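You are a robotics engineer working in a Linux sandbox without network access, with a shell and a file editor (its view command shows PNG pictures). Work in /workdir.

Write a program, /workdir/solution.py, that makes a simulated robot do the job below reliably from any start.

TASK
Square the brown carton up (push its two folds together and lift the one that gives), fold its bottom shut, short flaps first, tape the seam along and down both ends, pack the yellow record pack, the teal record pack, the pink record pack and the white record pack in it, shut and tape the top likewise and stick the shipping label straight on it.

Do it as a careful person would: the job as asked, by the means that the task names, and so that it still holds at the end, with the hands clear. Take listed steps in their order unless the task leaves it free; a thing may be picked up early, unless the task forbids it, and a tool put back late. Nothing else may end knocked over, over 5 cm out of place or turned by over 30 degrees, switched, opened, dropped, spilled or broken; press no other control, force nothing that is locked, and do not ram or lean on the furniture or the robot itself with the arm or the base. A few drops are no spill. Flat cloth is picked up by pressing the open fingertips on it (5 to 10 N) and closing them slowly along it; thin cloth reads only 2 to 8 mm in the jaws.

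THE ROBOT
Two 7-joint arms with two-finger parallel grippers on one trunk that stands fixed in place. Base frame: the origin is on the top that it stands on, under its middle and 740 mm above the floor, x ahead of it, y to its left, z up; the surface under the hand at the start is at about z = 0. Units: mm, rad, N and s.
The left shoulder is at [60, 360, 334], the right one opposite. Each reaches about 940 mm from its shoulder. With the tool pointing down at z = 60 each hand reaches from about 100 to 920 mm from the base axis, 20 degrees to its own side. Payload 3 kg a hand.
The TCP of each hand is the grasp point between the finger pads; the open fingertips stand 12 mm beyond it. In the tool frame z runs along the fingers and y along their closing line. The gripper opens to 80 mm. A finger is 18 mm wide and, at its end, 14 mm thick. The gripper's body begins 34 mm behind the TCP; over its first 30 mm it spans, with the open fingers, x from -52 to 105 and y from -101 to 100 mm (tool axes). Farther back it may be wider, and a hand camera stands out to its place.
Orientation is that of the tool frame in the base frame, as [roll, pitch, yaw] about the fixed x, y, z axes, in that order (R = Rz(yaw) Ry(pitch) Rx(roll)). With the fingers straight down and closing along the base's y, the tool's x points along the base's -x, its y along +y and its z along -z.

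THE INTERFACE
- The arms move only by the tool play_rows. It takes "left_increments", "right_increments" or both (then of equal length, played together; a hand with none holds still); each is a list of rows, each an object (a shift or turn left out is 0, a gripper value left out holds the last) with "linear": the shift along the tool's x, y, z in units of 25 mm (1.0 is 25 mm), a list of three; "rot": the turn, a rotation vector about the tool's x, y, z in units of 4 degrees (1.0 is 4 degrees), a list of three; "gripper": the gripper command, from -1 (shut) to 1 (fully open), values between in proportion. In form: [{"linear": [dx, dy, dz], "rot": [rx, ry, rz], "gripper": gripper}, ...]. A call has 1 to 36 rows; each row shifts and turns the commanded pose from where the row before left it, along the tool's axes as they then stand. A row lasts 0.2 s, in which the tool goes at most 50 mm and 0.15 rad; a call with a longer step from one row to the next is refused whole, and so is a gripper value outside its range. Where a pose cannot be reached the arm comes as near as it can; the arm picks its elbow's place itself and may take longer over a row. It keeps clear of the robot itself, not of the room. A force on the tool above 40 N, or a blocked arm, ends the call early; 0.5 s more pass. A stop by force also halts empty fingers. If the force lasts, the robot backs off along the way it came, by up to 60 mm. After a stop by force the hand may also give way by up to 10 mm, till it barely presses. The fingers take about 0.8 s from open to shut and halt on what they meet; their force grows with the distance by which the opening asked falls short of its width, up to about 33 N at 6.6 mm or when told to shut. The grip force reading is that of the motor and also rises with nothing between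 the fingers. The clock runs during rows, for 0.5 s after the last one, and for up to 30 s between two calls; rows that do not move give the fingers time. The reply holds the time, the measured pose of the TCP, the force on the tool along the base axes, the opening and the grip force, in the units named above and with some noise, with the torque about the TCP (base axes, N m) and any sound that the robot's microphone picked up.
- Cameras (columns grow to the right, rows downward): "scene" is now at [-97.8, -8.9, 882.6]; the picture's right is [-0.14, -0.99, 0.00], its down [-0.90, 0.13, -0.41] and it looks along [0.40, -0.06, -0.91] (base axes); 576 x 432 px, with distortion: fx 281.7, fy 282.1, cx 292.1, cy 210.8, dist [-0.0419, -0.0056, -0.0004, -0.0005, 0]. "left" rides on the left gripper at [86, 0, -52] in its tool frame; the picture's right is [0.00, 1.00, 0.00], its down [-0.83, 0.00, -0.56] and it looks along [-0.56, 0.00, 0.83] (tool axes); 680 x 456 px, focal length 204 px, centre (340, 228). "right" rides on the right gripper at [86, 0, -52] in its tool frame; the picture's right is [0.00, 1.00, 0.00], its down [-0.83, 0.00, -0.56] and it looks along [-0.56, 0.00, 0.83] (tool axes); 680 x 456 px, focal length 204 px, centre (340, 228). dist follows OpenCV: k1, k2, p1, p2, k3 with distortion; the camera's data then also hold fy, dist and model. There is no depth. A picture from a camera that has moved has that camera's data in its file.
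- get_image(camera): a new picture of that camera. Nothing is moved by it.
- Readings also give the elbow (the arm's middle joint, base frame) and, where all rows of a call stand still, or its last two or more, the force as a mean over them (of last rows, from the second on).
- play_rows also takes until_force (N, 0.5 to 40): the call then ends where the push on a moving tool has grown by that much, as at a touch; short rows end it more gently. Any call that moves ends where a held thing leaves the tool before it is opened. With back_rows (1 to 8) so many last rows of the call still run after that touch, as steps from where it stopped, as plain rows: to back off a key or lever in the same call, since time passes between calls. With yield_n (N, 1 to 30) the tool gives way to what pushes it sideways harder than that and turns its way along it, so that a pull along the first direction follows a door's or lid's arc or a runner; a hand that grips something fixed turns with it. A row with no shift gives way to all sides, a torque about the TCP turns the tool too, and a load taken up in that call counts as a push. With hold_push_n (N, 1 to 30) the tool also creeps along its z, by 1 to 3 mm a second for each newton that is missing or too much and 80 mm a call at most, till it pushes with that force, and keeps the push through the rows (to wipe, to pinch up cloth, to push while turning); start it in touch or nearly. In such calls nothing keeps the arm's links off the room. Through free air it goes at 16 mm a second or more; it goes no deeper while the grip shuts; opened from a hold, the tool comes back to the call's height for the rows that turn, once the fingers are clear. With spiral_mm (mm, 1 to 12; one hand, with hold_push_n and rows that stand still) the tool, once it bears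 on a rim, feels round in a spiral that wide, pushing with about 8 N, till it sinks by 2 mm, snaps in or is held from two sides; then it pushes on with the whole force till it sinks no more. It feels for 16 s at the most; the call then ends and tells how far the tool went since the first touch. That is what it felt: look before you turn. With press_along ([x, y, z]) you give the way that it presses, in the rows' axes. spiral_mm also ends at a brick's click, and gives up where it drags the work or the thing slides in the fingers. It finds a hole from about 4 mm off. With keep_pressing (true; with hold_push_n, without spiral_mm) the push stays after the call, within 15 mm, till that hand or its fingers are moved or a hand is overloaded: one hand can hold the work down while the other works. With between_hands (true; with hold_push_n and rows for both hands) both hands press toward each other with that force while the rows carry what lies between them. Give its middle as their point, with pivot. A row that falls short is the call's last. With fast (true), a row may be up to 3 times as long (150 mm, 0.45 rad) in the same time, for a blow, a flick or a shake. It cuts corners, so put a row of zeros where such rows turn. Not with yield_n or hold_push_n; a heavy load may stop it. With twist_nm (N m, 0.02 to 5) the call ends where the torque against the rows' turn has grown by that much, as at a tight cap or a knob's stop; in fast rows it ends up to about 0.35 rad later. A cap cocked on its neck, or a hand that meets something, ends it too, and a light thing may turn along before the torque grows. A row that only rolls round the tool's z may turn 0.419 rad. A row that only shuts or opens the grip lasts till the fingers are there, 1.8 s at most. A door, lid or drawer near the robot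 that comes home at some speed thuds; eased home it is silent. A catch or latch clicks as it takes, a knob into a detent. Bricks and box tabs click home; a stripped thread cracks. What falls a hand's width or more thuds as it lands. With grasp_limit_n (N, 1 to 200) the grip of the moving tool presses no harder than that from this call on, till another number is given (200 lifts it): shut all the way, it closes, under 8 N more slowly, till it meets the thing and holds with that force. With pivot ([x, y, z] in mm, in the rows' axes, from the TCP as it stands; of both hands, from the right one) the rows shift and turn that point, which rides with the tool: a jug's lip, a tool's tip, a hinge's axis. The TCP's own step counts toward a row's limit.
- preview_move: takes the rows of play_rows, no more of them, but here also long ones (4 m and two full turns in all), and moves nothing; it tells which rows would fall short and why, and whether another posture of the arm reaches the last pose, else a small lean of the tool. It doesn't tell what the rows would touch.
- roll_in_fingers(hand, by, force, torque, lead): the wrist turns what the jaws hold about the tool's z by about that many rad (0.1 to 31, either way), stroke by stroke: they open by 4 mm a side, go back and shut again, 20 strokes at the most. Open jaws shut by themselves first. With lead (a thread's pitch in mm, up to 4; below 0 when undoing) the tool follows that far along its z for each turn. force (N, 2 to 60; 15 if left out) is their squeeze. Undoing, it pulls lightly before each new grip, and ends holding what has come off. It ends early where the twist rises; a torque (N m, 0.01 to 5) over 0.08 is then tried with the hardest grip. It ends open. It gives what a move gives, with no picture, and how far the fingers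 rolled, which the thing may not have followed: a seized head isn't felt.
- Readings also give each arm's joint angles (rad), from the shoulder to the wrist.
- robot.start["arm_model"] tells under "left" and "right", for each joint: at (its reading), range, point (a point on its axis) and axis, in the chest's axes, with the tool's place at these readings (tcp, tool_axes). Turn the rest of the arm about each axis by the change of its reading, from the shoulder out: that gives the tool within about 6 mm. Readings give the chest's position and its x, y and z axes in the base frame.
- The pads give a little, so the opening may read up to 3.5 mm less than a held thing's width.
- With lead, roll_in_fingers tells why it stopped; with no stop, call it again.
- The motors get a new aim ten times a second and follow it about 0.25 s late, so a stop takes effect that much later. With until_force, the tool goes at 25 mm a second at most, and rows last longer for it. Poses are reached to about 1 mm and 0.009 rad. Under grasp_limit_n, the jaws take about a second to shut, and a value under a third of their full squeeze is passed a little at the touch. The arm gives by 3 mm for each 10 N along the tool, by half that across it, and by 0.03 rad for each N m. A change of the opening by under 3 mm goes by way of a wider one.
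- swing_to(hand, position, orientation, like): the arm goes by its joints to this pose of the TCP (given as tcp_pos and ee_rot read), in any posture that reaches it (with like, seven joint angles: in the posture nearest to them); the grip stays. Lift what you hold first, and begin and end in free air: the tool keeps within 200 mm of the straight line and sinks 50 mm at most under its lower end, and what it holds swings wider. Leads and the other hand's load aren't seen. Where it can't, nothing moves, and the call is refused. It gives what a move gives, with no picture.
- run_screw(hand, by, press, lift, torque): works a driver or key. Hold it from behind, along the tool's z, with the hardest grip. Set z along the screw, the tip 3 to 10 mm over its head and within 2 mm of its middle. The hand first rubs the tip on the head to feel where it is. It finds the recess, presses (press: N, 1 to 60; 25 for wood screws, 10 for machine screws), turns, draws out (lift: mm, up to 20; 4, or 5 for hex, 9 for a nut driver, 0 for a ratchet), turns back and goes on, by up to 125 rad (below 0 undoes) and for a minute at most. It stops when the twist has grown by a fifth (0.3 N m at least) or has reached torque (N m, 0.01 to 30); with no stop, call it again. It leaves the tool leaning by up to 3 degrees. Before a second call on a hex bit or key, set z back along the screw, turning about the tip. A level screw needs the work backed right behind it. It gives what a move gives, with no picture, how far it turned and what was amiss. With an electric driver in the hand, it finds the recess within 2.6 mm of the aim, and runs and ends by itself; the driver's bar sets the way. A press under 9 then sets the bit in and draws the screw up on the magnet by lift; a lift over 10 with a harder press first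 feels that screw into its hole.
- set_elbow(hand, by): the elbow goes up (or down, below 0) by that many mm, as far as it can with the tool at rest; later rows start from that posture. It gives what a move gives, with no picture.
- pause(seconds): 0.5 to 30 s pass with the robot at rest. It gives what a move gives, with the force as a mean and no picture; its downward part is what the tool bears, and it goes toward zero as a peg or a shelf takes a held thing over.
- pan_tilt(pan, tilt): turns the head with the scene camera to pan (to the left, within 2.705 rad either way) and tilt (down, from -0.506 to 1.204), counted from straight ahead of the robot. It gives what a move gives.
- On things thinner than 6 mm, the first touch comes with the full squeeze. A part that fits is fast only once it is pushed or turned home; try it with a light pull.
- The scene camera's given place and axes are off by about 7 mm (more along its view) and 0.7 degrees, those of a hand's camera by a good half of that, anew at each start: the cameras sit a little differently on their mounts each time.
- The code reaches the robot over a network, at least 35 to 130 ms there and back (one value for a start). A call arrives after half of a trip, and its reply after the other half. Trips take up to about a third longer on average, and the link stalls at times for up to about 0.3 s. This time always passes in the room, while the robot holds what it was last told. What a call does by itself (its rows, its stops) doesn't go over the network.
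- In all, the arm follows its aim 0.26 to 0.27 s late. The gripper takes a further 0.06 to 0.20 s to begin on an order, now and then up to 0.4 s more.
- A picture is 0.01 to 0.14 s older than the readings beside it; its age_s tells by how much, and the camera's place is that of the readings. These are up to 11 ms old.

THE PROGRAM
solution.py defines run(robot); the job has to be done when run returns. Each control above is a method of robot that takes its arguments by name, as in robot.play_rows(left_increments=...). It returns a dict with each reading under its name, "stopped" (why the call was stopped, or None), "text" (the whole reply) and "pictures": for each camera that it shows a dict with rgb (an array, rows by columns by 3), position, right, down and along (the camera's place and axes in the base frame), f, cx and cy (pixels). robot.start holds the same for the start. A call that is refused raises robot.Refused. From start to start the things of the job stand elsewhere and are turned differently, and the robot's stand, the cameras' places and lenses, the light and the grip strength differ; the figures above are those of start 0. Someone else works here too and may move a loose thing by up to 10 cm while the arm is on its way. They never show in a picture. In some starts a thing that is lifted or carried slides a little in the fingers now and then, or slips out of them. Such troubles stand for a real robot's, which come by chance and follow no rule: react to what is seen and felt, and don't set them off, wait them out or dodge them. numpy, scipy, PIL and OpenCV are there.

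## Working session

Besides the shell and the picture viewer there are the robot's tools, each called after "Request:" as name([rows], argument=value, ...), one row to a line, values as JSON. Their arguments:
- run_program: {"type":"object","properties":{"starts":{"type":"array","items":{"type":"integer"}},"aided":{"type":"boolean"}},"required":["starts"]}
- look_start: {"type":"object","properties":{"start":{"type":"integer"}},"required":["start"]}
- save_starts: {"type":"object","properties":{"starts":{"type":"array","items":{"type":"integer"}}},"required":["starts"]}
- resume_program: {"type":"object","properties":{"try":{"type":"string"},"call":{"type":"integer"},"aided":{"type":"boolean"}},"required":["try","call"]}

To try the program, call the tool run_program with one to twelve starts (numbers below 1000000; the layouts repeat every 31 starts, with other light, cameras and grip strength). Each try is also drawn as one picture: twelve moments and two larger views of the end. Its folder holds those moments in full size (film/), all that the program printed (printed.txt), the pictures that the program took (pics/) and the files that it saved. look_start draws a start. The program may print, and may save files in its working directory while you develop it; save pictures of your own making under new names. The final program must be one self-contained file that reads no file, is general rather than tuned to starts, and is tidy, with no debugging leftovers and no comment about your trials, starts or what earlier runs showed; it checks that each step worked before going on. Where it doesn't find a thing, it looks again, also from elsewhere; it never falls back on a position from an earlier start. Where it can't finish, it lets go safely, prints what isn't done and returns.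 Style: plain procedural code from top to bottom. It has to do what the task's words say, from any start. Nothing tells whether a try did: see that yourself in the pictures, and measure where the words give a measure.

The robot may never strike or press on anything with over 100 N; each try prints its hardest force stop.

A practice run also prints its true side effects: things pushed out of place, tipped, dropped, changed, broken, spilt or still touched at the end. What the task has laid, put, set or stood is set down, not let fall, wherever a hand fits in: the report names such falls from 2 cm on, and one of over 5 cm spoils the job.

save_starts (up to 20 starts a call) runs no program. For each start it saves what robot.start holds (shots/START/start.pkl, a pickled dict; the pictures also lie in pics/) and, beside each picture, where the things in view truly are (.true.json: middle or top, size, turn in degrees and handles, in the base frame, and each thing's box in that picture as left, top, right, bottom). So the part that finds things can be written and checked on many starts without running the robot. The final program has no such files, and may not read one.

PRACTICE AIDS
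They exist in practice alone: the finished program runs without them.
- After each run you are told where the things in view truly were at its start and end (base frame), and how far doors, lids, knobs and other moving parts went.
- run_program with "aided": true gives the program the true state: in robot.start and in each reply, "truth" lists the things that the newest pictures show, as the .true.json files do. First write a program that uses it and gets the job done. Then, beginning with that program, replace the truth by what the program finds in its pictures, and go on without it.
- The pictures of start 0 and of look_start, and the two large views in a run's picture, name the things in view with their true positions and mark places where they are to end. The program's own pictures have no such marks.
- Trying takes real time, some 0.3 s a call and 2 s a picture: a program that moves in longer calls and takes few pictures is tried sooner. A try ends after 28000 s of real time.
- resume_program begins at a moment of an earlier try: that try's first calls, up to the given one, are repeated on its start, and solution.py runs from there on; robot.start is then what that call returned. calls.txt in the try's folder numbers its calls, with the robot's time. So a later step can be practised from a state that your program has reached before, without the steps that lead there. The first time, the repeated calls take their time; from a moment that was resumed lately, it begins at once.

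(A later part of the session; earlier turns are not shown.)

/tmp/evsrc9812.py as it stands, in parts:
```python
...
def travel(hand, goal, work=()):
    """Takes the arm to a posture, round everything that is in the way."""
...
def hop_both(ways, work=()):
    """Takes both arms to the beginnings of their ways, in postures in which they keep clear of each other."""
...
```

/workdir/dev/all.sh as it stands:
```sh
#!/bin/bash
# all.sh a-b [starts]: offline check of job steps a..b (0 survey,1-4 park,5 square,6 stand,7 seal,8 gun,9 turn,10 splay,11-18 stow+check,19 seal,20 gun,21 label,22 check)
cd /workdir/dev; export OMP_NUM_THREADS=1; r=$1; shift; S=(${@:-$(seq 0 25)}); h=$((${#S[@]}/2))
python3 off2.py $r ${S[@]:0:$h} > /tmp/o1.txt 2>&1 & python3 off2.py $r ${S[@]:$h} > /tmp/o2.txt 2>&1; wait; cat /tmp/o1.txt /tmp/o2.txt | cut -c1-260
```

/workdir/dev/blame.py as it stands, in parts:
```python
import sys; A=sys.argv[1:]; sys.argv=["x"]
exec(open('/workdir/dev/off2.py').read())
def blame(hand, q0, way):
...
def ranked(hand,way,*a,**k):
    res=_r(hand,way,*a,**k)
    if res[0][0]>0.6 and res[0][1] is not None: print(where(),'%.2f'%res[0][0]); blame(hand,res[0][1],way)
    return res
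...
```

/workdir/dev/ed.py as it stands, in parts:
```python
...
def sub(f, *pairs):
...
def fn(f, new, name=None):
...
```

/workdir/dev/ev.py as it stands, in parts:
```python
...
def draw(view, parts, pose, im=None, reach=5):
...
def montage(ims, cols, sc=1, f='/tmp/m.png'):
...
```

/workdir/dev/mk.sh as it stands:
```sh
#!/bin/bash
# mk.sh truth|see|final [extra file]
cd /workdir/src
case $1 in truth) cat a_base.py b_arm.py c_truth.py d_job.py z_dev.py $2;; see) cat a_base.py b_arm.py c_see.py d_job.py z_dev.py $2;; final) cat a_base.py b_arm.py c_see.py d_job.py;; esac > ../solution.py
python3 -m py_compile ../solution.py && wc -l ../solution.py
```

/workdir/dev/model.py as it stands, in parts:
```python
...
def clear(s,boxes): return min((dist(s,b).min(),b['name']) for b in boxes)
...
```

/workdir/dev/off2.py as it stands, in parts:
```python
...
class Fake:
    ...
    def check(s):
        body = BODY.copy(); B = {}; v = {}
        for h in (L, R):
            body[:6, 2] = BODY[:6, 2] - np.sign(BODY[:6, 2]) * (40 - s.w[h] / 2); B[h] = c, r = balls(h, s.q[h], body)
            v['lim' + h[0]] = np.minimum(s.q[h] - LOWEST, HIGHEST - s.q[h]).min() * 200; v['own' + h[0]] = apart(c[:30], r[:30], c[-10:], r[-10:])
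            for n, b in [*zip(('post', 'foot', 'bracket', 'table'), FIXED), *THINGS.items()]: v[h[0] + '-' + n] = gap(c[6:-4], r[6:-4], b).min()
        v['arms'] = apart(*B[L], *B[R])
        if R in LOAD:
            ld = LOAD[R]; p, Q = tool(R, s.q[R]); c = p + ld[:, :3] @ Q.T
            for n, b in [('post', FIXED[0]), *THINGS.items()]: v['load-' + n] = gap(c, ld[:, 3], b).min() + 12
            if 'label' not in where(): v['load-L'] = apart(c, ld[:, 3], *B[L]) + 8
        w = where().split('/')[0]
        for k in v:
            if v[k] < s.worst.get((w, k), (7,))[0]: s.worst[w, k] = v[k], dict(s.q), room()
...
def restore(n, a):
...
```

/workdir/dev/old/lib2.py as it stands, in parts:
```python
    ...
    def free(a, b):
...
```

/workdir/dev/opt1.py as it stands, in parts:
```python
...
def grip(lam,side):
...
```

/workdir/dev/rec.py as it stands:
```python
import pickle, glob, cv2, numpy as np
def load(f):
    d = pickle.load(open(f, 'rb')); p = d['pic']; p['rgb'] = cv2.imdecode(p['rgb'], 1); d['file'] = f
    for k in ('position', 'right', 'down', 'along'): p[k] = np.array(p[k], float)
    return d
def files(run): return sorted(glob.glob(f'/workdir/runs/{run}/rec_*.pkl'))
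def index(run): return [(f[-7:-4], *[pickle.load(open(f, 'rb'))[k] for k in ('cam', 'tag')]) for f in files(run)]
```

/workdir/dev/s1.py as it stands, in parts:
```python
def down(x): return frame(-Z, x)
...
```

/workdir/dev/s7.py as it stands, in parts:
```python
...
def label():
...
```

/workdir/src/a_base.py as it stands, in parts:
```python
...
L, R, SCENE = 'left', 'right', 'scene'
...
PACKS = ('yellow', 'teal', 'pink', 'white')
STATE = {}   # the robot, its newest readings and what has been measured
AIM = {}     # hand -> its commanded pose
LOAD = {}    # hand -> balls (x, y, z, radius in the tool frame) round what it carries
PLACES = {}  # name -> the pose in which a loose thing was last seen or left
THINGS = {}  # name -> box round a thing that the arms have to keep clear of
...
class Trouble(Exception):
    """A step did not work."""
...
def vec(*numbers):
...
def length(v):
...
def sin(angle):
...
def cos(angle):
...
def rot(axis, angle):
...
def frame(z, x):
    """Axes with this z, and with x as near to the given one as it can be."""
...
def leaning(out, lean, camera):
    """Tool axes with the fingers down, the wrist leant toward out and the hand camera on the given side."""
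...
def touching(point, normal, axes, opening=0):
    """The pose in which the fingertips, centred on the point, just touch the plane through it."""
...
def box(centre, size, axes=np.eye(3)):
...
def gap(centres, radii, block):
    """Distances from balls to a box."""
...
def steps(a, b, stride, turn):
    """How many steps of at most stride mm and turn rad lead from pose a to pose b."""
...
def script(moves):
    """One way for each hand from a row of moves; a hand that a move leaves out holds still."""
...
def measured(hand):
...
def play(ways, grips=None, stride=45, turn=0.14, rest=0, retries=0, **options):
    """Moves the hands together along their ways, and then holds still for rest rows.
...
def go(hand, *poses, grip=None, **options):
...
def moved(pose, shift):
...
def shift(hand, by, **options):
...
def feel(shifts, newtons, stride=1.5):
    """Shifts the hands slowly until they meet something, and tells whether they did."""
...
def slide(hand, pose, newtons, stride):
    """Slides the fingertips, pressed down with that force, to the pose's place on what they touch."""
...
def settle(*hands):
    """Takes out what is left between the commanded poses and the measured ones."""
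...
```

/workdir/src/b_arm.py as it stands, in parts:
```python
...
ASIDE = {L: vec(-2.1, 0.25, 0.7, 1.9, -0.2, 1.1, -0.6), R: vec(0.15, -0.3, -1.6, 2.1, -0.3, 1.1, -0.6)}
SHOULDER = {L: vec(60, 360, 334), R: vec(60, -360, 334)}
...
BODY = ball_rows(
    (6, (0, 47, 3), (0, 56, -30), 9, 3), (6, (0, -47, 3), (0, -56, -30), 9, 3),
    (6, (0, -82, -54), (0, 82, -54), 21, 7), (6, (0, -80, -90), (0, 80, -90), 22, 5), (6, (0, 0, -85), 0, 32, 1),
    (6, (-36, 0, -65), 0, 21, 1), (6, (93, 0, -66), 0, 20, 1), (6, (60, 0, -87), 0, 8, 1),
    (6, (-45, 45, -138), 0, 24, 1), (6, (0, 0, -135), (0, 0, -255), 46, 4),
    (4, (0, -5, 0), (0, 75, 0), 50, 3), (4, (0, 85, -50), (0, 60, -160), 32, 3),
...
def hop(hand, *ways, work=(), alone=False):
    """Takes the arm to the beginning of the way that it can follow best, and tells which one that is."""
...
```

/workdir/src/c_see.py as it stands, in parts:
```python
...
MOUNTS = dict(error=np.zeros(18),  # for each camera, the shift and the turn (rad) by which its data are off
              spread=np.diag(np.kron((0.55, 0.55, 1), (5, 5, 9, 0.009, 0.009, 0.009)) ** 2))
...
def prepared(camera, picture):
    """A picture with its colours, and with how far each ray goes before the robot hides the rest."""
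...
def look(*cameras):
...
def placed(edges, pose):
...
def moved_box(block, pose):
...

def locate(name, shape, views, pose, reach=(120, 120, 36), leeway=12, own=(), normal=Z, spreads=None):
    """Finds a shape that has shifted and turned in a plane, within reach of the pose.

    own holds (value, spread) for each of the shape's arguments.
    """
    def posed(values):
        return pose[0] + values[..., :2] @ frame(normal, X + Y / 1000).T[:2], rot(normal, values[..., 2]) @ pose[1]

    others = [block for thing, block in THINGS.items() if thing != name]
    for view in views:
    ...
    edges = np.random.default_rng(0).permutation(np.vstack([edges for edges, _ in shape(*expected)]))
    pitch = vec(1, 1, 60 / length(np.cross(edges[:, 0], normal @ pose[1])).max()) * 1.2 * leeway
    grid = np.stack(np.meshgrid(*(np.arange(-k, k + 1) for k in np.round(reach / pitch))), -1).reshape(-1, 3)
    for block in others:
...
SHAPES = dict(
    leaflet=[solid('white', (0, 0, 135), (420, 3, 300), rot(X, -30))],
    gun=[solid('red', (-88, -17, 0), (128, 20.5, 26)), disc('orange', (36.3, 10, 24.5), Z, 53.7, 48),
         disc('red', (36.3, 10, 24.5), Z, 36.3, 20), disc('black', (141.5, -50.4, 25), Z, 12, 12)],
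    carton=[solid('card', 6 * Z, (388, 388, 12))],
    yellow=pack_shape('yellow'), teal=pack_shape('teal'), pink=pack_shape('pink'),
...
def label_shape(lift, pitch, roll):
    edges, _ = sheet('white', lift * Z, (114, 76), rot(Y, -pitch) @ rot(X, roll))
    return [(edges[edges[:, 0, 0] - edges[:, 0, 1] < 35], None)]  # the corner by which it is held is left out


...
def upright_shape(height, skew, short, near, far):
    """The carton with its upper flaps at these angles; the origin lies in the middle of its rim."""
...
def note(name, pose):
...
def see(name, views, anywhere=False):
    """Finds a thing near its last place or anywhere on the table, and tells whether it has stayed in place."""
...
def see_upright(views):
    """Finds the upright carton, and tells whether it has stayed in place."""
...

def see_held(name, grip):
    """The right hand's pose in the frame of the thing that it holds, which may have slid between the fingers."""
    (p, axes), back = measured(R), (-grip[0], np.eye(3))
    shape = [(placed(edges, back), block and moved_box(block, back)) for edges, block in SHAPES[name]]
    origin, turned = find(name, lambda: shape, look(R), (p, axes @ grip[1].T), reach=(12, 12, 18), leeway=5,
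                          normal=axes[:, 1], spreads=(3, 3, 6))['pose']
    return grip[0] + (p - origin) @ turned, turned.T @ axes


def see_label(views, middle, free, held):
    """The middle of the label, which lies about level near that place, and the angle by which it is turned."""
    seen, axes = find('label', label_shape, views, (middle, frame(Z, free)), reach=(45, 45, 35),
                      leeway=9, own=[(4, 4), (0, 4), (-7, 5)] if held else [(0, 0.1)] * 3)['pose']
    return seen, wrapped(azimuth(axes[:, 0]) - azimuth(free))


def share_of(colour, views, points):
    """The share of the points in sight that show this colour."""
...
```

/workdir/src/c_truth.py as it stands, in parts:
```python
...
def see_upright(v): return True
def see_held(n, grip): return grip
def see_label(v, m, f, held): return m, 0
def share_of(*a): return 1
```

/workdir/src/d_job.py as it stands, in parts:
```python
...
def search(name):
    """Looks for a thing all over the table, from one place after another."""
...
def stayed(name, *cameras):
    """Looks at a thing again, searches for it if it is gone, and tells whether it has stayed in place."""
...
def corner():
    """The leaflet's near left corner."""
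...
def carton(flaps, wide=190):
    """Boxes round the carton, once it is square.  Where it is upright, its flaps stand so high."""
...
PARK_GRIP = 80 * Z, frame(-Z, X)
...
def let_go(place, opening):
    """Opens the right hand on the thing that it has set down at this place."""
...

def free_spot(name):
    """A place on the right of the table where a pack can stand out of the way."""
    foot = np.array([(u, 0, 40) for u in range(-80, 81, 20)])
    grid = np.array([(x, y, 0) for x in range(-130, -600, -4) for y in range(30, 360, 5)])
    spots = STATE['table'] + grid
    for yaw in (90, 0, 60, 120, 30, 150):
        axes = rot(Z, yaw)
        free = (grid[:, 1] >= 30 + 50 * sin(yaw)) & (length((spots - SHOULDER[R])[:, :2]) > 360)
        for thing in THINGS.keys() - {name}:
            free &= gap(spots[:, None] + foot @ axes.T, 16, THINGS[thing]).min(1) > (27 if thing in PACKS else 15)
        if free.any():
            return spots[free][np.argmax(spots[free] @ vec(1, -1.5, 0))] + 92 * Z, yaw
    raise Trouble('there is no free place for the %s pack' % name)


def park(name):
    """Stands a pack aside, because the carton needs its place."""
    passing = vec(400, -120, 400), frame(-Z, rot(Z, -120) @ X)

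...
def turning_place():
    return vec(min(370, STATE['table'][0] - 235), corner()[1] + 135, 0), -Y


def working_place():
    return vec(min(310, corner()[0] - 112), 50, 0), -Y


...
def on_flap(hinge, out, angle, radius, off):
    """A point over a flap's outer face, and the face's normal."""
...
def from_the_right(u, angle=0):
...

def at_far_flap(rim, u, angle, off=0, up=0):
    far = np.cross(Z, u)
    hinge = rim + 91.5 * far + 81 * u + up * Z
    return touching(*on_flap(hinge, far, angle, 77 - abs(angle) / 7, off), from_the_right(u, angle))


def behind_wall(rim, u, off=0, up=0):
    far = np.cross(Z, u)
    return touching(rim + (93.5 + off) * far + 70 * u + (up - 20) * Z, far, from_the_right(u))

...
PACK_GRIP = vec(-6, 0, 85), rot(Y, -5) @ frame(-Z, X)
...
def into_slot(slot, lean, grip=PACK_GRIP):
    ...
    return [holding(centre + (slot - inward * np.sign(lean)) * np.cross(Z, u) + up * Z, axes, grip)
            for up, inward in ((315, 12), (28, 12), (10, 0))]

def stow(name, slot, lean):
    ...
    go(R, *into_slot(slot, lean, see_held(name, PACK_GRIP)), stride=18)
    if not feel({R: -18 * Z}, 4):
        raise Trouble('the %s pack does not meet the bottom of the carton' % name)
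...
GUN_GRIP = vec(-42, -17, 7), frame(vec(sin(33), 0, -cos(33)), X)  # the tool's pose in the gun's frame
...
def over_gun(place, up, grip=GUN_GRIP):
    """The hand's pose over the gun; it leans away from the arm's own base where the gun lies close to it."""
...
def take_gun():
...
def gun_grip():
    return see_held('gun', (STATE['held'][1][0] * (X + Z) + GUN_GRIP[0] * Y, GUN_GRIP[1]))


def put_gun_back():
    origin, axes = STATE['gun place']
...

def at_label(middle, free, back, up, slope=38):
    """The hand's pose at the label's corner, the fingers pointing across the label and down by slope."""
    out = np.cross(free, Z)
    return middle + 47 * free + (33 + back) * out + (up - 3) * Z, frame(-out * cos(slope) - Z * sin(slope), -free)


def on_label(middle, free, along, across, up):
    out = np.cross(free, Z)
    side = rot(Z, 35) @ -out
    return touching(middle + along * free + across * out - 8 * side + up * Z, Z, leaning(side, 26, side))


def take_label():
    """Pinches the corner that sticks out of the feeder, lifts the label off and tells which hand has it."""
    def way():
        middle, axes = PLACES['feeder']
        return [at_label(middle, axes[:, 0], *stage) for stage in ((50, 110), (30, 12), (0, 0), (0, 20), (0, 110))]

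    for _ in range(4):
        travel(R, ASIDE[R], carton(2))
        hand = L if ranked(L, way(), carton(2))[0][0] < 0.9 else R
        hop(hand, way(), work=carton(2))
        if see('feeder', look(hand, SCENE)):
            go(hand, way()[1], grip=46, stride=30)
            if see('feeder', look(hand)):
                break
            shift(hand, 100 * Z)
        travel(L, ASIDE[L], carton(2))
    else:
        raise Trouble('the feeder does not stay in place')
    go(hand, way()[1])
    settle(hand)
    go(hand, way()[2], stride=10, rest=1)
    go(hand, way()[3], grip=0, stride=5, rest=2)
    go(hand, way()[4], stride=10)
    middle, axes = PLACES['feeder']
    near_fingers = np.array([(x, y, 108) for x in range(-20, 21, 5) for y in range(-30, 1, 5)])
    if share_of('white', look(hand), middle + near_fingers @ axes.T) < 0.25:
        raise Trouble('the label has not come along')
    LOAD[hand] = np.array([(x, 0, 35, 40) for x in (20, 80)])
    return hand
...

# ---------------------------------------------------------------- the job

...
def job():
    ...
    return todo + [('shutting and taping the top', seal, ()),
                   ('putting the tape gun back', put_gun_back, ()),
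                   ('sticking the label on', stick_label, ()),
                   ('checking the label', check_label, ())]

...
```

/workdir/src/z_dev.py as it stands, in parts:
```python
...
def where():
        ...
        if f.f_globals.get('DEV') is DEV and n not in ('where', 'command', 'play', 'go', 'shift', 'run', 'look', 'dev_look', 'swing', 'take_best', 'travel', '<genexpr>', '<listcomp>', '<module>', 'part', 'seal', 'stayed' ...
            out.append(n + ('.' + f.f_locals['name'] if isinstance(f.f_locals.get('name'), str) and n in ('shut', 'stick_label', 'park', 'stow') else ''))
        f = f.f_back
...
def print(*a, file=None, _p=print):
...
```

```bash
cd /workdir/dev; cat >> ev.py <<'E'
def restore_rec(f):
    r = rec.load(f)
    for d, k in ((STATE, 'state'), (THINGS, 'things'), (PLACES, 'places'), (MOUNTS, 'mounts'), (LOAD, 'load'), (AIM, 'aim')): d.clear(); d.update(r[k])
    STATE['readings'] = r['r']; return r, prepared(r['cam'], r['pic'])
def tagged(pattern, tag):
    idx = pickle.load(open('/tmp/tags.pkl', 'rb')) if os.path.exists('/tmp/tags.pkl') else {}; F = sorted(glob.glob(f'/workdir/runs/{pattern}/rec_*.pkl'))
    if any(f not in idx for f in F): idx.update({f: pickle.load(open(f, 'rb'))['tag'] for f in F if f not in idx}); pickle.dump(idx, open('/tmp/tags.pkl', 'wb'))
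    return [f for f in F if re.search(tag, idx[f])]
E
cat > hv.py <<'E'
exec(open('/workdir/dev/ev.py').read())
_l = locate
def locate(*a, **k):
    global B, SH; B = _l(*a, **k); SH = a[1]; return B
ims=[]; E={}
for f in tagged(sys.argv[1], sys.argv[2] + '.*see_held'):
    r, v = restore_rec(f); name = STATE['held'][0]; look = lambda *c: [v]
    g = PARK_GRIP if 'rim' not in STATE else PACK_GRIP
    try: g2 = gun_grip() if name == 'gun' else see_held(name, g)
    except Unseen: g2 = None
    t = r['truth'].get('red tape gun' if name == 'gun' else name + ' record pack'); p, Q = measured(R)
    if not t: continue
    e = (p - Q @ g2[1].T @ g2[0] - t['centre']) @ Q if g2 else vec(99, 99, 99); E.setdefault(name, []).append([*e, B['share']])
    if length(e) > 4:
        print(f[-24:-4], name, 'err', e, 'sh%.0f' % (100 * B['share']), B['values'], 'assumed err', (p - Q @ g[1].T @ g[0] - t['centre']) @ Q); ims.append(draw(v, SH(), B['pose']))
for n, e in E.items(): e = np.array(e); print(n, len(e), 'median', np.median(e, 0), 'max', np.abs(e).max(0), 'min share %.2f' % e[:, 3].min())
if ims: montage(ims[:6], 3, .7)
E
OMP_NUM_THREADS=1 python3 hv.py '066*' ''
```

```text
/066_start32/rec_336 white err [-4.5 -0.3  0.9] sh36 [-4.   0.8 -0.5] assumed err [ 0.3 -0.3 -0.2]
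/066_start35/rec_055 teal err [-19.3  18.2   0.3] sh23 [-1.2  0.7 -3.8] assumed err [-13.9  18.2  -0.9]
/066_start38/rec_056 teal err [-6.2 -0.1  2.3] sh50 [ 0.6  5.4 -1. ] assumed err [-0.2 -0.1 -0.4]
/066_start41/rec_021 white err [99. 99. 99.] sh15 [-6.1 -0.5 -7.3] assumed err [ 2.   0.4 -0.6]
/066_start41/rec_051 white err [99. 99. 99.] sh15 [-6.8 11.7 -7.7] assumed err [ 1.2  0.1 -1.4]
/066_start41/rec_060 white err [ 4.8  0.1 -6.4] sh19 [11.8  5.1 -6.9] assumed err [ 2.7  0.1 -0.7]
/066_start41/rec_384 white err [-12.3  -0.2  -1.2] sh30 [-11.8  -1.9  -1.1] assumed err [ 1.3 -0.2 -2.3]
/066_start48/rec_053 teal err [-6.  -0.3  2.3] sh48 [ 4.6  5.9 -0.7] assumed err [ 1.7 -0.3 -1. ]
/066_start48/rec_277 yellow err [-4.1 -0.1  1.7] sh46 [ 1.6 -4.2 -0.4] assumed err [ 0.9 -0.1  0.4]
/066_start56/rec_322 white err [-4.3  0.7  1.3] sh32 [-1.  -4.9 -0.5] assumed err [ 1.   0.7 -0.8]
white 18 median [-0.7  0.1  0.5  0.3] max [99.  99.  99.   0.4] min share 0.15
pink 14 median [-0.9  0.2  0.8  0.6] max [1.9 1.3 1.2 0.6] min share 0.42
teal 14 median [-1.8  0.   0.5  0.6] max [19.3 18.2  2.3  0.7] min share 0.23
yellow 13 median [-1.2  0.1  0.9  0.5] max [4.1 0.9 1.7 0.6] min share 0.46
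gun 24 median [ 0.3  0.2 -0.3  0.5] max [1.9 0.8 1.7 0.5] min share 0.40
```

View /tmp/m.png

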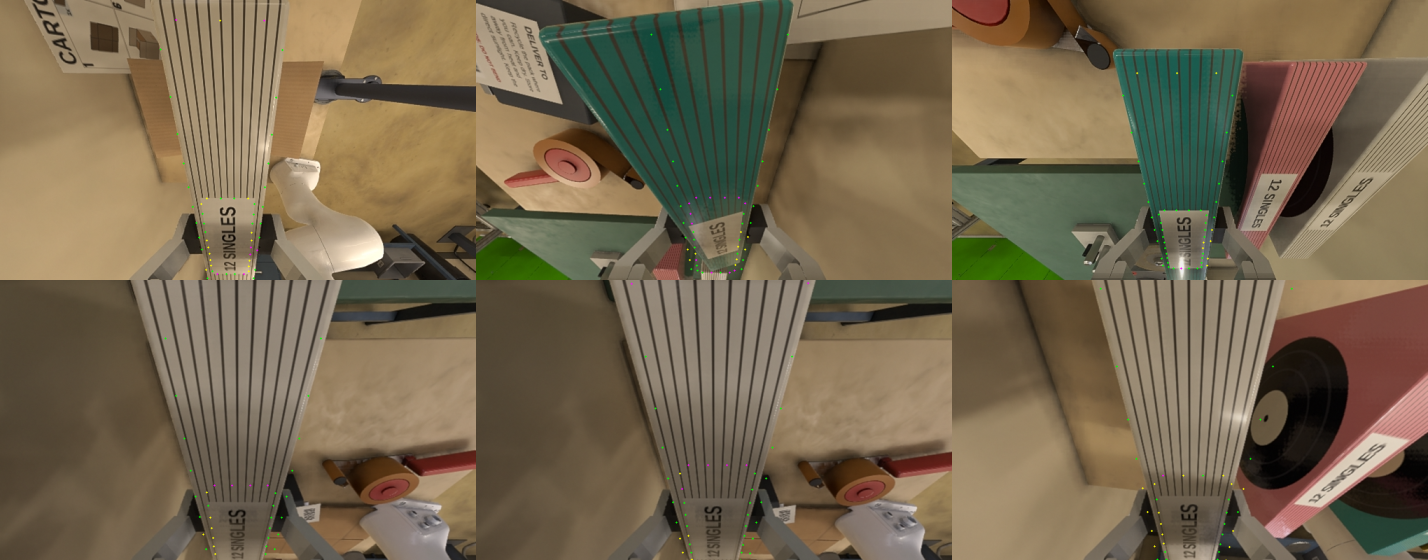

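```bash
cd /workdir/dev; grep -h "share#" ../runs/066*/log.txt | awk '{a[$2]=a[$2]" "$3} END{for(k in a) print k, a[k]}'; n=$(grep "share#.*white" ../runs/066_start46/log.txt | tail -1 | sed 's/.*#\([0-9]*\).*/\1/'); python3 show.py 3 0.6 066_start46 $n 066_start41 493 066_start32 439
```

```text
orange  1.00 1.00 0.86 1.00 1.00 1.00 1.00 1.00 1.00 1.00 1.00 1.00
white  0.54 0.69 0.51 0.57 0.72 0.37 0.53 0.69 0.52 0.71 0.17 0.52 0.72 0.37 0.54 0.68
yellow  0.48 0.70 0.43 0.77 0.47 0.60 0.39 0.76 0.45 0.57 0.42 0.62
pink  0.37 0.32 0.37 0.32 0.39 0.31 0.38 0.33 0.36 0.37 0.37 0.32
teal  0.49 0.83 0.49 0.88 0.57 0.85 0.50 0.84 0.47 0.87 0.59 0.85
```

View /tmp/m.png

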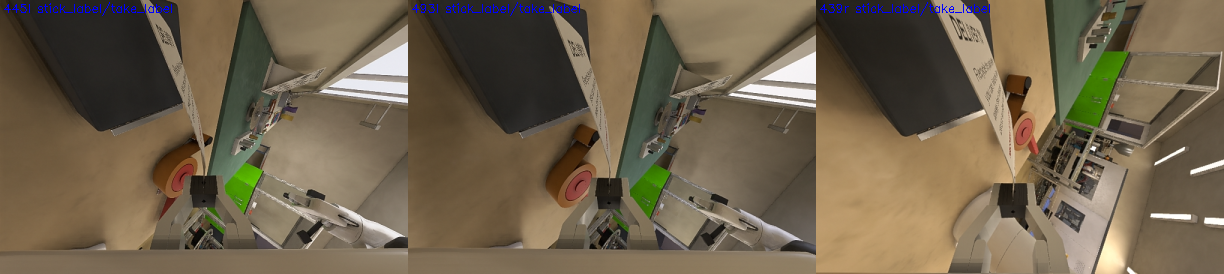

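```bash
cd /workdir/dev; cp -r ../src old/src_v2; cat > /tmp/e.py <<'E'
import sys; sys.path.insert(0,'/workdir/dev')
from ed import *
sub('d_job', """    foot = np.array([(u, 0, 40) for u in range(-80, 81, 20)])
""", """    shaft = np.array([(u, 0, up) for u in range(-80, 81, 20) for up in range(30, 280, 30)])
""", """            free &= gap(spots[:, None] + foot @ axes.T, 16, THINGS[thing]).min(1) > (27 if thing in PACKS else 15)
""", """            gaps = gap(spots[free, None] + shaft @ axes.T, 16, THINGS[thing]).min(1)
            free[free] = gaps > (15 if thing in ('gun', 'feeder') else 27)
""",
"vec(min(370, STATE['table'][0] - 235), corner()[1] + 135, 0)", "vec(min(370, corner()[0] - 52), corner()[1] + 138, 0)",
"min(310, corner()[0] - 112)", "min(310, corner()[0] - 118)",
"77 - abs(angle) / 7, off)", "77 + min(-angle / 7, 0.45 * angle), off)")
fn('d_job', '''
def lay_gun(origin, axes):
    """Lays the tape gun down at this place, unless it lies there already."""
    if R not in LOAD:
        if steps((origin, axes), PLACES['gun'], 40, 0.3) == 1:
            return
        take_gun()
    place = origin - Y * np.clip(235 - length((over_gun((origin, axes), 0)[0] - SHOULDER[R])[:2]), 0, 35), axes
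    hop(R, [over_gun(place, up) for up in (90, 0, 70)], work=carton(60))
    go(R, over_gun(place, 25, gun_grip()), stride=15)
    if not feel({R: -35 * Z}, 2.5, 1):
        raise Trouble('the tape gun does not meet the table')
    let_go(place, 50)
    go(R, over_gun(place, 75), stride=20)
    see('gun', look(R))


def put_gun_back():
    lay_gun(*STATE['gun place'])


def put_gun_aside():
    """Lays the gun in the table's corner, because the hand needs its place to get at the label."""
    lay_gun(STATE['table'] + vec(-180, 75, 29), np.eye(3))
''', 'put_gun_back')
s = open('/workdir/src/d_job.py').read()
a, b = s.index('def at_label('), s.index('# ---------------------------------------------------------------- the job')
s = s[:a] + '''def at_label(middle, free, back, up, slope=38):
    """The right hand's pose at the label's corner, the fingers pointing across the label and down by slope."""
    out = np.cross(Z, free)
    return middle + 47 * free + (33 + back) * out + (up - 3) * Z, frame(-out * cos(slope) - Z * sin(slope), -free)


def on_label(middle, free, along, across, up=0):
    """The left hand's pose with the edge of its shut fingertips at this place on the label."""
    out = np.cross(Z, free)
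    side = rot(Z, -35) @ -out
    return touching(middle + along * free + across * out - 8 * side + up * Z, Z, leaning(side, 26, side))


def take_label():
    """Pinches the corner that sticks out of the feeder, and lifts the label off."""
    def way():
        middle, axes = PLACES['feeder']
        return [at_label(middle, axes[:, 0], *stage) for stage in ((50, 110), (30, 12), (0, 0), (0, 20), (0, 110))]

    face = np.array([(x, y, 0) for x in range(-50, 21, 5) for y in range(-30, 31, 5)])
    for _ in range(4):
        hop(R, way(), work=carton(2))
        if not stayed('feeder', R, SCENE):
            continue
        go(R, way()[1], grip=46, stride=30)
        if not see('feeder', look(R)):
            shift(R, 100 * Z)
            continue
        go(R, way()[1])
        settle(R)
        go(R, way()[2], stride=10, rest=1)
        go(R, way()[3], grip=0, stride=5, rest=2, retries=1)
        go(R, way()[4], stride=10, retries=1)
        middle, axes = PLACES['feeder']
        if share_of('white', look(R), middle + face @ axes.T) < 0.3:
            LOAD[R] = np.array([(x, 0, 35, 40) for x in (20, 80)])
            return
    raise Trouble('the label does not come off the feeder')


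def label_place():
    rim, u = STATE['rim']
    return rim + 47 * np.cross(u, Z) + 2 * Z, u


def laying(off=0, askew=0):
    """The right hand's ways to lay the label on the near flap and to leave it there.

    They make up for a label that would lie so far off and askew.
    """
    (middle, free), back = label_place(), rot(Z, -askew)
    stages = dict(ready=[(0, -10, 110)], lay=[(0, -34, 64), (0, -17, 48), (0, -9, 27)], loose=[(0, -8, 32)],
                  peel=[(30, 12, 32), (50, 25, 45)], away=[(170, 40, 120)])
    return {name: [at_label(middle + along * free - back @ (off * (X + Y)), back @ free, out, up, 60)
                   for along, out, up in stages[name]] for name in stages}


def stroke(place, across, *alongs):
    """Sets the left fingertips down on the label, and draws them along it."""
    way = [on_label(*place, along, across) for along in alongs]
    go(L, moved(AIM[L], 9 * Z), moved(way[0], 9 * Z), moved(way[0], 5 * Z), stride=12, rest=1, retries=1)
    if not feel({L: -11 * Z}, 2, 0.6):
        raise Trouble('the label is not under the hand')
    for pose in way:
        slide(L, pose, 5, 7)


def lay_label():
    """Lays the label on the carton; the left hand pins it there while the right one comes off its glue."""
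    def pinning():
        return [on_label(*label_place(), *stage) for stage in ((-70, -70, 60), (-20, -27, 25), (-20, -27, 0))]

    ways = laying()
    hop_both(script([{L: pinning()[:1], R: ways['ready']}, {R: ways['lay']}, {L: pinning()},
                     {R: ways['peel'] + ways['away']}]), carton(2))
    see_upright(look(L, R, SCENE))
    ways = laying()
    play({L: pinning()[:1], R: ways['ready']}, {L: 0}, stride=25, rest=2)
    go(R, *ways['lay'], stride=6, rest=2)
    seen, askew = see_label(look(L, R, SCENE), *label_place(), held=True)
    if abs(askew) > 3 or length(seen - label_place()[0]) > 7:
        ways = laying(seen - label_place()[0], askew)
        go(R, *ways['lay'], stride=6, rest=2)
    go(L, pinning()[1], stride=12)
    stroke(label_place(), -27, -20, -46)
    stroke(label_place(), -18, -25)
    LOAD.clear()
    go(R, *ways['loose'], grip=14, stride=6, rest=2, retries=1)
    go(R, *ways['peel'], stride=6, rest=2, retries=1)
    go(R, *ways['away'], stride=25, retries=1)
    shift(L, 90 * Z)
    travel(R, ASIDE[R], carton(2))


def label_seen():
    """Where the label lies on the carton; it has to lie straight."""
    views = look(L, SCENE)
    see_upright(views)
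    middle, askew = see_label(views, *label_place(), held=False)
    if abs(askew) > 8:
        print('The label lies askew by %.0f degrees.' % askew)
    return middle, rot(Z, askew) @ label_place()[1]


def wipe_label():
    """Wipes the whole label down."""
    hop(L, [on_label(*label_place(), *stage) for stage in ((-25, -18, 90), (-46, -27), (46, 27))], work=carton(2))
    go(L, grip=0)
    place = label_seen()
    for across in (-27, -9, 9, 27):
        stroke(place, across, 46, -46)
    go(L, moved(AIM[L], 20 * Z), on_label(*place, -25, -18, 90))
    label_seen()
    travel(L, ASIDE[L], carton(2))


''' + s[b:]
open('/workdir/src/d_job.py','w').write(s)
sub('d_job', """                   ('putting the tape gun back', put_gun_back, ()),
                   ('sticking the label on', stick_label, ()),
                   ('checking the label', check_label, ())]""", """                   ('laying the tape gun aside', put_gun_aside, ()),
                   ('taking the label', take_label, ()),
                   ('laying it on the carton', lay_label, ()),
                   ('wiping it down', wipe_label, ()),
                   ('putting the tape gun back', put_gun_back, ())]""",
"    return see_held('gun', (STATE['held'][1][0] * (X + Z) + GUN_GRIP[0] * Y, GUN_GRIP[1]))", "    return see_held('gun', (STATE['held'][1][0] * (X + Z) + GUN_GRIP[0] * Y, GUN_GRIP[1]), margin=0)",
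"(28, 12), (10, 0))]", "(30, 12), (13, 0))]", "feel({R: -18 * Z}, 4)", "feel({R: -21 * Z}, 4)")
sub('c_see', "edges[:, 0, 0] - edges[:, 0, 1] < 35", "edges[:, 0, 0] + edges[:, 0, 1] < 35", "(-7, 5)]", "(7, 5)]")
fn('c_see', '''
def see_held(name, grip, margin=0.08):
    """The right hand's pose in the frame of the thing that it holds.

    The thing counts as having slid between the fingers if that fits the picture better by the margin.
    """
    (p, axes), back, views = measured(R), (-grip[0], np.eye(3)), look(R)
    shape = [(placed(edges, back), block and moved_box(block, back)) for edges, block in SHAPES[name]]
    kept, slid = (locate(name, lambda: shape, views, (p, axes @ grip[1].T), scale * vec(12, 12, 18), leeway=5,
                         normal=axes[:, 1], spreads=(3 * scale, 3 * scale, 6 * scale)) for scale in (0.05, 1))
    origin, turned = (slid if slid['share'] > kept['share'] + margin else kept)['pose']
    return grip[0] + (p - origin) @ turned, turned.T @ axes
''')
sub('z_dev', "n in ('shut', 'stick_label', 'park', 'stow')", "n in ('shut', 'park', 'stow')")
sub('c_truth', "def see_held(n, grip)", "def see_held(n, grip, margin=0)", "def share_of(*a): return 1", "def share_of(*a): return 'label' not in where()")
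sub('/workdir/dev/off2.py', "if 'label' not in where(): v['load-L']", "if 'lay_label' not in where(): v['load-L']")
E
python3 /tmp/e.py; export OMP_NUM_THREADS=1; (python3 hv.py '066*' '' > /tmp/w1.txt 2>&1 &); python3 blame.py 0-24 7 12 2>&1 | cut -c1-400; cat /tmp/w1.txt
```

```text
stand_up/carry/hop_both/ranked 0.62
    left table 7 step 3 / 46 ball 22 [359.5 645.   30.6] tcp [365. 507.  94.]
stand_up/carry/hop_both/ranked 0.96
    right leaflet 2 step 8 / 46 ball 22 [419.   39.8 100.5] tcp [355.6 177.8 106. ]
shut/hop_both/ranked 7.68
    right leaflet -6 step 161 / 211 ball 13 [508.5 -66.2 239. ] tcp [403.1 -29.4 194. ]
7 ['stand_up/carry/hop_both:c1.59', 'shut/hop_both:c8.22', 'STOP 19 no posture of the arms reaches there'] {('stand_up', 'r-leaflet'): 6} [393.6  30. ] [ 597. -830.]
shut/hop_both/ranked 5.71
    right leaflet -5 step 161 / 211 ball 13 [542.9 -66.2 239. ] tcp [437.5 -29.4 194. ]
12 ['shut/hop_both:c6.03', 'STOP 19 no posture of the arms reaches there'] {('survey', 'r-wall'): 5} [429.3 -50.3] [ 647. -830.]
/066_start35/rec_055 teal err [-19.3  18.2   0.3] sh23 [-1.2  0.7 -3.8] assumed err [-13.9  18.2  -0.9]
/066_start38/rec_056 teal err [-6.2 -0.1  2.3] sh50 [ 0.6  5.4 -1. ] assumed err [-0.2 -0.1 -0.4]
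/066_start41/rec_060 white err [ 4.8  0.1 -6.4] sh19 [11.8  5.1 -6.9] assumed err [ 2.7  0.1 -0.7]
/066_start41/rec_384 white err [-12.3  -0.2  -1.2] sh30 [-11.8  -1.9  -1.1] assumed err [ 1.3 -0.2 -2.3]
/066_start48/rec_053 teal err [-6.  -0.3  2.3] sh48 [ 4.6  5.9 -0.7] assumed err [ 1.7 -0.3 -1. ]
/066_start48/rec_277 yellow err [-4.1 -0.1  1.7] sh46 [ 1.6 -4.2 -0.4] assumed err [ 0.9 -0.1  0.4]
white 18 median [ 0.   0.1 -0.4  0.3] max [12.3  0.7  6.4  0.4] min share 0.15
pink 14 median [-0.5  0.2  0.4  0.6] max [1.9 1.3 2.2 0.6] min share 0.42
teal 14 median [-1.7  0.   0.5  0.6] max [19.3 18.2  2.3  0.7] min share 0.23
yellow 13 median [-1.   0.1  0.4  0.5] max [4.1 0.9 1.7 0.6] min share 0.46
gun 24 median [ 0.3  0.2 -0.3  0.5] max [1.9 0.8 1.7 0.5] min share 0.40
```

```bash
cd /workdir/dev; cat > /tmp/e.py <<'E'
import sys; sys.path.insert(0,'/workdir/dev')
from ed import *
sub('d_job', "(up - 20) * Z, far, from_the_right(u))", "(up - 20) * Z, far, from_the_right(u) @ rot(Z, -20))", ", GUN_GRIP[1]), margin=0)", ", GUN_GRIP[1]))")
sub('c_see', "own=(), normal=Z, spreads=None)", "own=(), plane=np.eye(3), spreads=None)",
 "pose[0] + values[..., :2] @ frame(normal, X + Y / 1000).T[:2], rot(normal, values[..., 2]) @ pose[1]", "pose[0] + values[..., :2] @ plane.T[:2], rot(plane[:, 2], values[..., 2]) @ pose[1]",
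 "normal @ pose[1])).max())", "plane[:, 2] @ pose[1])).max())")
fn('c_see', '''
def see_held(name, grip):
    """The right hand's pose in the frame of the thing that it holds, which may have slid between the fingers.

    Little shows of a pack, so it counts as turned only where that fits the picture clearly better.
    """
    (p, axes), back, views = measured(R), (-grip[0], np.eye(3)), look(R)
    shape = [(placed(edges, back), block and moved_box(block, back)) for edges, block in SHAPES[name]]
    along, margin = (1, 0.08) if name in PACKS else (12, 0)
    slid, swung = (locate(name, lambda: shape, views, (p, axes @ grip[1].T), vec(along, 12, turn), leeway=5,
                          plane=axes @ rot(X, 90), spreads=(along / 4, 3, turn / 3)) for turn in (1, 18))
    origin, turned = (swung if swung['share'] > slid['share'] + margin else slid)['pose']
    return grip[0] + (p - origin) @ turned, turned.T @ axes
''')
E
python3 /tmp/e.py; export OMP_NUM_THREADS=1; (python3 hv.py '066*' '' > /tmp/w1.txt 2>&1 &); python3 blame.py 19-24 7 12 2>&1 | cut -c1-400; sleep 20; cat /tmp/w1.txt
```

```text
shut/hop_both/ranked 613.45
    right leaflet -19 step 161 / 212 ball 20 [ 475.4 -107.4  151.3] tcp [404.  -29.4 194. ]
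7 ['shut/hop_both:c614.01', 'STOP 19 no posture of the arms reaches there'] {} [393.6  30. ] [ 597. -830.]
shut/hop_both/ranked 563.09
    right leaflet -19 step 161 / 212 ball 20 [ 509.8 -107.4  151.3] tcp [438.4 -29.4 194. ]
12 ['shut/hop_both:c563.42', 'STOP 19 no posture of the arms reaches there'] {} [429.3 -50.3] [ 647. -830.]
/066_start35/rec_055 teal err [-11.3  18.2   9.5] sh22 [-0.   1.4  3.8] assumed err [-13.9  18.2  -0.9]
white 18 median [0.5 0.1 0.5 0.3] max [2.7 0.7 1.6 0.3] min share 0.14
pink 14 median [0.1 0.2 0.6 0.5] max [1.2 1.3 1.2 0.6] min share 0.38
teal 14 median [-0.5  0.   0.5  0.5] max [11.3 18.2  9.5  0.6] min share 0.22
yellow 13 median [0.2 0.1 0.6 0.5] max [1.6 0.9 2.1 0.5] min share 0.39
gun 24 median [ 0.4  0.2 -0.4  0.5] max [1.8 0.8 1.8 0.5] min share 0.40
```

```bash
cd /workdir/dev; python3 - <<'E'
from ed import *
sub('d_job', "from_the_right(u) @ rot(Z, -20)", "from_the_right(u) @ rot(Z, 20)", "77 + min(-angle / 7, 0.45 * angle), off)", "77 - abs(angle) / 7, off)")
E
sed -i 's/>0.6 and/>0.45 and/' blame.py; export OMP_NUM_THREADS=1; (python3 blame.py 19-24 7 > /tmp/w1.txt 2>&1 &); python3 blame.py 19-24 12 2>&1 | cut -c1-400; sleep 10; cat /tmp/w1.txt
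```

```text
shut/hop_both/ranked 392.33
    right leaflet -18 step 161 / 212 ball 13 [543.7 -80.7 215.3] tcp [436.8 -29.4 194. ]
12 ['shut/hop_both:c392.66', 'STOP 19 no posture of the arms reaches there'] {} [429.3 -50.3] [ 647. -830.]
shut/hop_both/ranked 0.45
    left post 19 step 109 / 212 ball 20 [ 33.   63.3 416.3] tcp [119.   63.3 341.4]
shut/hop_both/ranked 489.67
    right leaflet -19 step 161 / 212 ball 13 [509.3 -80.7 215.3] tcp [402.4 -29.4 194. ]
7 ['shut/hop_both:c490.23', 'STOP 19 no posture of the arms reaches there'] {} [393.6  30. ] [ 597. -830.]
```

```bash
cd /workdir/dev; cat > /tmp/t.py <<'E'
import sys; sys.argv=['x']
exec(open('/workdir/dev/off2.py').read())
import itertools
rim,u=vec(310,50,208),-Y; far=X
note('leaflet',(vec(310+118+75,-180,0),rot(Z,-90))); B=BODY[6:26]
palm=np.array([(x,y,z) for x in (-20,0,20) for y in range(-100,101,5) for z in (-34,-45,-60,-80,-110)]+[(x,y,z) for x in (-52,-28) for y in (-16,0,16) for z in (-47,-65,-83)]+[(x,y,z) for x in (79,107) for y in (-14,14) for z in (-52,-80)],float)
fing=np.array([(x,s*(14+12*(12-z)/47),z) for x in (-9,9) for s in (-1,1) for z in range(-35,1,3)],float)
def cl(pose,flaps):
    bl=[moved_box(b,(rim,frame(Z,u))) for _,b in upright_shape(208,0,*flaps)]; p,Q=pose
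    return gap(p+B[:,1:4]@Q.T,B[:,4],THINGS['leaflet']).min(), min(gap(p+palm@Q.T,0,b).min() for b in bl), min(gap(p+fing@Q.T,0,b).min() for b in bl)
out=[]
for az,lean,roll,al in itertools.product((10,15,20,25),(45,50,55,60),(-12,-6,0),(70,78,85)):
    Q=rot(Z,az)@leaning(u,lean,u)@rot(Z,roll); c=cl(touching(rim+93.5*far+al*u-20*Z,far,Q),(86,-69,25)); out.append((min(c[0],c[1],c[2]+12),az,lean,roll,al,np.array(c)))
for o in sorted(out,key=lambda o:-o[0])[:8]+[o for o in out if o[1:5]==(25,60,0,70)]: print(*o[1:])
for a in range(-70,31,10): print(a,np.array(cl(at_far_flap(rim,u,a),(86,-69,a))),end=' ')
print(np.array(cl(at_far_flap(rim,u,-70,20),(51,-69,-69))))
E
python3 /tmp/t.py
```

```text
25 50 -6 85 [16.1 17.   2.7]
20 60 -6 85 [15.1 20.2  2.4]
25 50 0 85 [15.4 15.2  2.3]
20 55 -6 85 [18.3 17.3  2.2]
20 50 -12 85 [16.9 15.7  2. ]
20 60 -6 78 [15.1 14.   2.3]
25 45 -12 85 [13.9 15.2  2.7]
25 45 -6 85 [20.7 13.6  2. ]
25 60 0 70 [6.9 8.1 3.4]
-70 [ 9.2 14.9 -0.6] -60 [10.3 12.5  3.6] -50 [14.2 13.5  2.8] -40 [20.7 15.   1.5] -30 [29. 17. -0.] -20 [38.3 20.4 -1.9] -10 [48.3 23.2 -0.2] 0 [58.7 26.3  2.6] 10 [70.5 27.   3.9] 20 [80.4 28.4  4.2] 30 [87.2 30.4  5.1] [-6.1  4.8  2.6]
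```

```bash
cd /workdir/dev; cat > /tmp/e.py <<'E'
import sys; sys.path.insert(0,'/workdir/dev')
from ed import *
fn('d_job', '''
def from_the_right(u, ahead, lean, roll):
    return rot(Z, ahead) @ leaning(u, lean, u) @ rot(Z, roll)
''')
fn('d_job', '''
def at_far_flap(rim, u, angle, off=0, up=0):
    far, splayed = np.cross(Z, u), max(-angle / 70, 0)
    spot = on_flap(rim + 91.5 * far + 81 * u + up * Z, far, angle, 77 - abs(angle) / 7 - 14 * splayed, off)
    return touching(*spot, from_the_right(u, 25 - 25 * splayed, 60 - 5 * splayed, -15 * splayed))
''')
sub('d_job', "70 * u + (up - 20) * Z, far, from_the_right(u) @ rot(Z, 20))", "82 * u + (up - 20) * Z, far, from_the_right(u, 22, 54, -6))")
E
python3 /tmp/e.py; ./mk.sh see; (./all.sh 0-24 > /tmp/all.txt 2>&1 &) ; sleep 420; cat /tmp/o1.txt /tmp/o2.txt | cut -c1-260
```

```text
1936 ../solution.py
0 t769 cpu58 STOP 22 the left arm does not reach there | shut.over:r-leaflet=4 shut.hold:r-leaflet=4
1 t752 cpu72 STOP 22 the left arm does not reach there |
2 t737 cpu65 STOP 22 the left arm does not reach there |
3 t744 cpu70 STOP 22 the left arm does not reach there |
4 t754 cpu52 STOP 22 the left arm does not reach there | survey:r-wall=4
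5 t742 cpu55 STOP 22 the left arm does not reach there |
13 t767 cpu60 STOP 22 the left arm does not reach there | survey:l-wall=-4
14 t751 cpu75 put_gun_back/lay_gun/hop:c0.82 tape/take_gun/hop:c1.61 STOP 22 the left arm does not reach there | put_gun_back:limr=4 tape:limr=-2
15 t748 cpu65 STOP 22 the left arm does not reach there | take_label:r-gun=2
16 t287 cpu24 tape/take_gun/hop:c13.81 STOP 7 no posture of the arms reaches there |
17 t747 cpu59 STOP 22 the left arm does not reach there |
18 t755 cpu57 tape/take_gun/hop:c0.93 STOP 22 the left arm does not reach there | tape:r-gun=2
19 t753 cpu63 STOP 22 the left arm does not reach there |
```

```bash
cd /workdir/dev; pkill -f off2.py; cat > /tmp/e.py <<'E'
import sys; sys.path.insert(0,'/workdir/dev')
from ed import *
sub('d_job', "rim + 47 * np.cross(u, Z) + 2 * Z, u", "rim + 47 * np.cross(Z, u) + 2 * Z, u", "label on the near flap and", "label on the far flap and")
fn('d_job', '''
def free_spot(name):
    """A place on the right of the table where a pack can stand out of the way."""
    shaft = np.array([(u, 0, up) for u in range(-80, 81, 20) for up in range(30, 280, 30)])
    grid = np.array([(x, y, 0) for x in range(-130, -600, -4) for y in range(30, 400, 5)])
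    spots = STATE['table'] + grid
    taken = dict(THINGS, hand=moved_box(box((-70, -17, 0), (160, 220, 30)), PLACES['gun']))
    del taken[name]
    for yaw in (90, 0, 60, 120, 30, 150):
        axes = rot(Z, yaw)
        free = (grid[:, 1] >= 30 + 50 * sin(yaw)) & (length((spots - SHOULDER[R])[:, :2]) > 360)
        for thing, block in taken.items():
            gaps = gap(spots[free, None] + shaft @ axes.T, 16, block).min(1)
            free[free] = gaps > (27 if thing in (*PACKS, 'leaflet') else 15)
        if free.any():
            return spots[free][np.argmax(spots[free] @ vec(1, -1.5, 0))] + 92 * Z, yaw
    raise Trouble('there is no free place for the %s pack' % name)
''')
E
python3 /tmp/e.py; export OMP_NUM_THREADS=1; (python3 blame.py 0-8 16 > /tmp/w1.txt 2>&1; python3 blame.py 19-24 14 >> /tmp/w1.txt 2>&1) & python3 blame.py 22-24 0 1 13 15 2>&1 | cut -c1-400; wait; cat /tmp/w1.txt; cat > /tmp/t.py <<'E'
import sys; sys.argv=['x']
exec(open('/workdir/dev/off2.py').read())
for n in range(26):
    restore(n,1); o=[]
    for p in PACKS[::-1]:
        try: s,y=free_spot(p); note(p,(s,rot(Z,y))); o.append('(%d,%d,%d)'%(*s[:2],y))
        except Trouble: o.append('NONE')
    print(n,*o[2:],end=' | ')
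E
python3 /tmp/t.py
```

```text
0 [] {} [425.9  59.6] [ 647. -830.]
1 [] {} [430.7 -24.4] [ 647. -880.]
13 [] {} [451.6 103. ] [ 647. -830.]
15 [] {} [450.3  30.7] [ 647. -830.]
tape/take_gun/hop/ranked 13.81
    right gun 6 step 3 / 8 ball 19 [ 143.7 -628.9   70.9] tcp [ 209.3 -627.7   36. ]
    right teal -8 step 2 / 8 ball 22 [  97.2 -674.7  150.6] tcp [ 209.3 -627.7   59.3]
16 ['tape/take_gun/hop:c13.81', 'STOP 7 no posture of the arms reaches there'] {} [434.3  -2.9] [ 647. -830.]
tape/take_gun/hop/ranked 1.61
    right gun 6 step 3 / 8 ball 19 [  41.4 -600.2   70.9] tcp [ 106.2 -589.7   36. ]
put_gun_back/lay_gun/hop/ranked 0.77
14 ['tape/take_gun/hop:c1.61'] {('tape', 'limr'): -2, ('put_gun_back', 'limr'): 4} [449.3  29.7] [ 647. -830.]
0 (397,-750,90) (337,-750,90) | 1 (397,-800,90) (337,-800,90) | 2 (517,-530,90) (457,-530,90) | 3 (397,-800,90) (517,-580,90) | 4 (413,-545,90) (317,-800,0) | 5 (397,-750,90) (437,-535,90) | 6 (397,-750,90) (337,-750,90) | 7 (347,-750,90) (467,-530,90) | 8 (397,-750,90) (337,-750,90) | 9 (397,-750,90) (337,-750,90) | 10 (397,-750,90) (337,-750,90) | 11 (397,-800,90) (517,-580,90) | 12 (397,-750,90) (517,-610,0) | 13 (317,-800,0) (517,-610,0) | 14 (397,-750,90) (337,-750,90) | 15 (397,-750,90) (337,-750,90) | 16 (65,-750,90) (317,-800,0) | 17 (397,-750,90) (337,-750,90) | 18 (397,-750,90) (337,-750,90) | 19 (397,-750,90) (337,-750,90) | 20 (397,-750,90) (257,-800,0) | 21 (397,-800,90) (337,-800,90) | 22 (397,-800,90) (337,-800,90) | 23 (397,-800,90) (337,-800,90) | 24 (397,-800,90) (337,-800,90) | 25 (397,-750,90) (517,-530,90) | 
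```

```bash
cd /workdir/dev; python3 - <<'E'
from ed import *
sub('d_job', "box((-70, -17, 0), (160, 220, 30))", "box((-110, -17, 0), (240, 220, 30))")
E
./mk.sh see; OMP_NUM_THREADS=1 python3 blame.py 0-18 16 | cut -c1-300; (./all.sh 0-24 > /tmp/all.txt 2>&1 &)
```

```text
1938 ../solution.py
16 [] {} [434.3  -2.9] [ 647. -830.]
```

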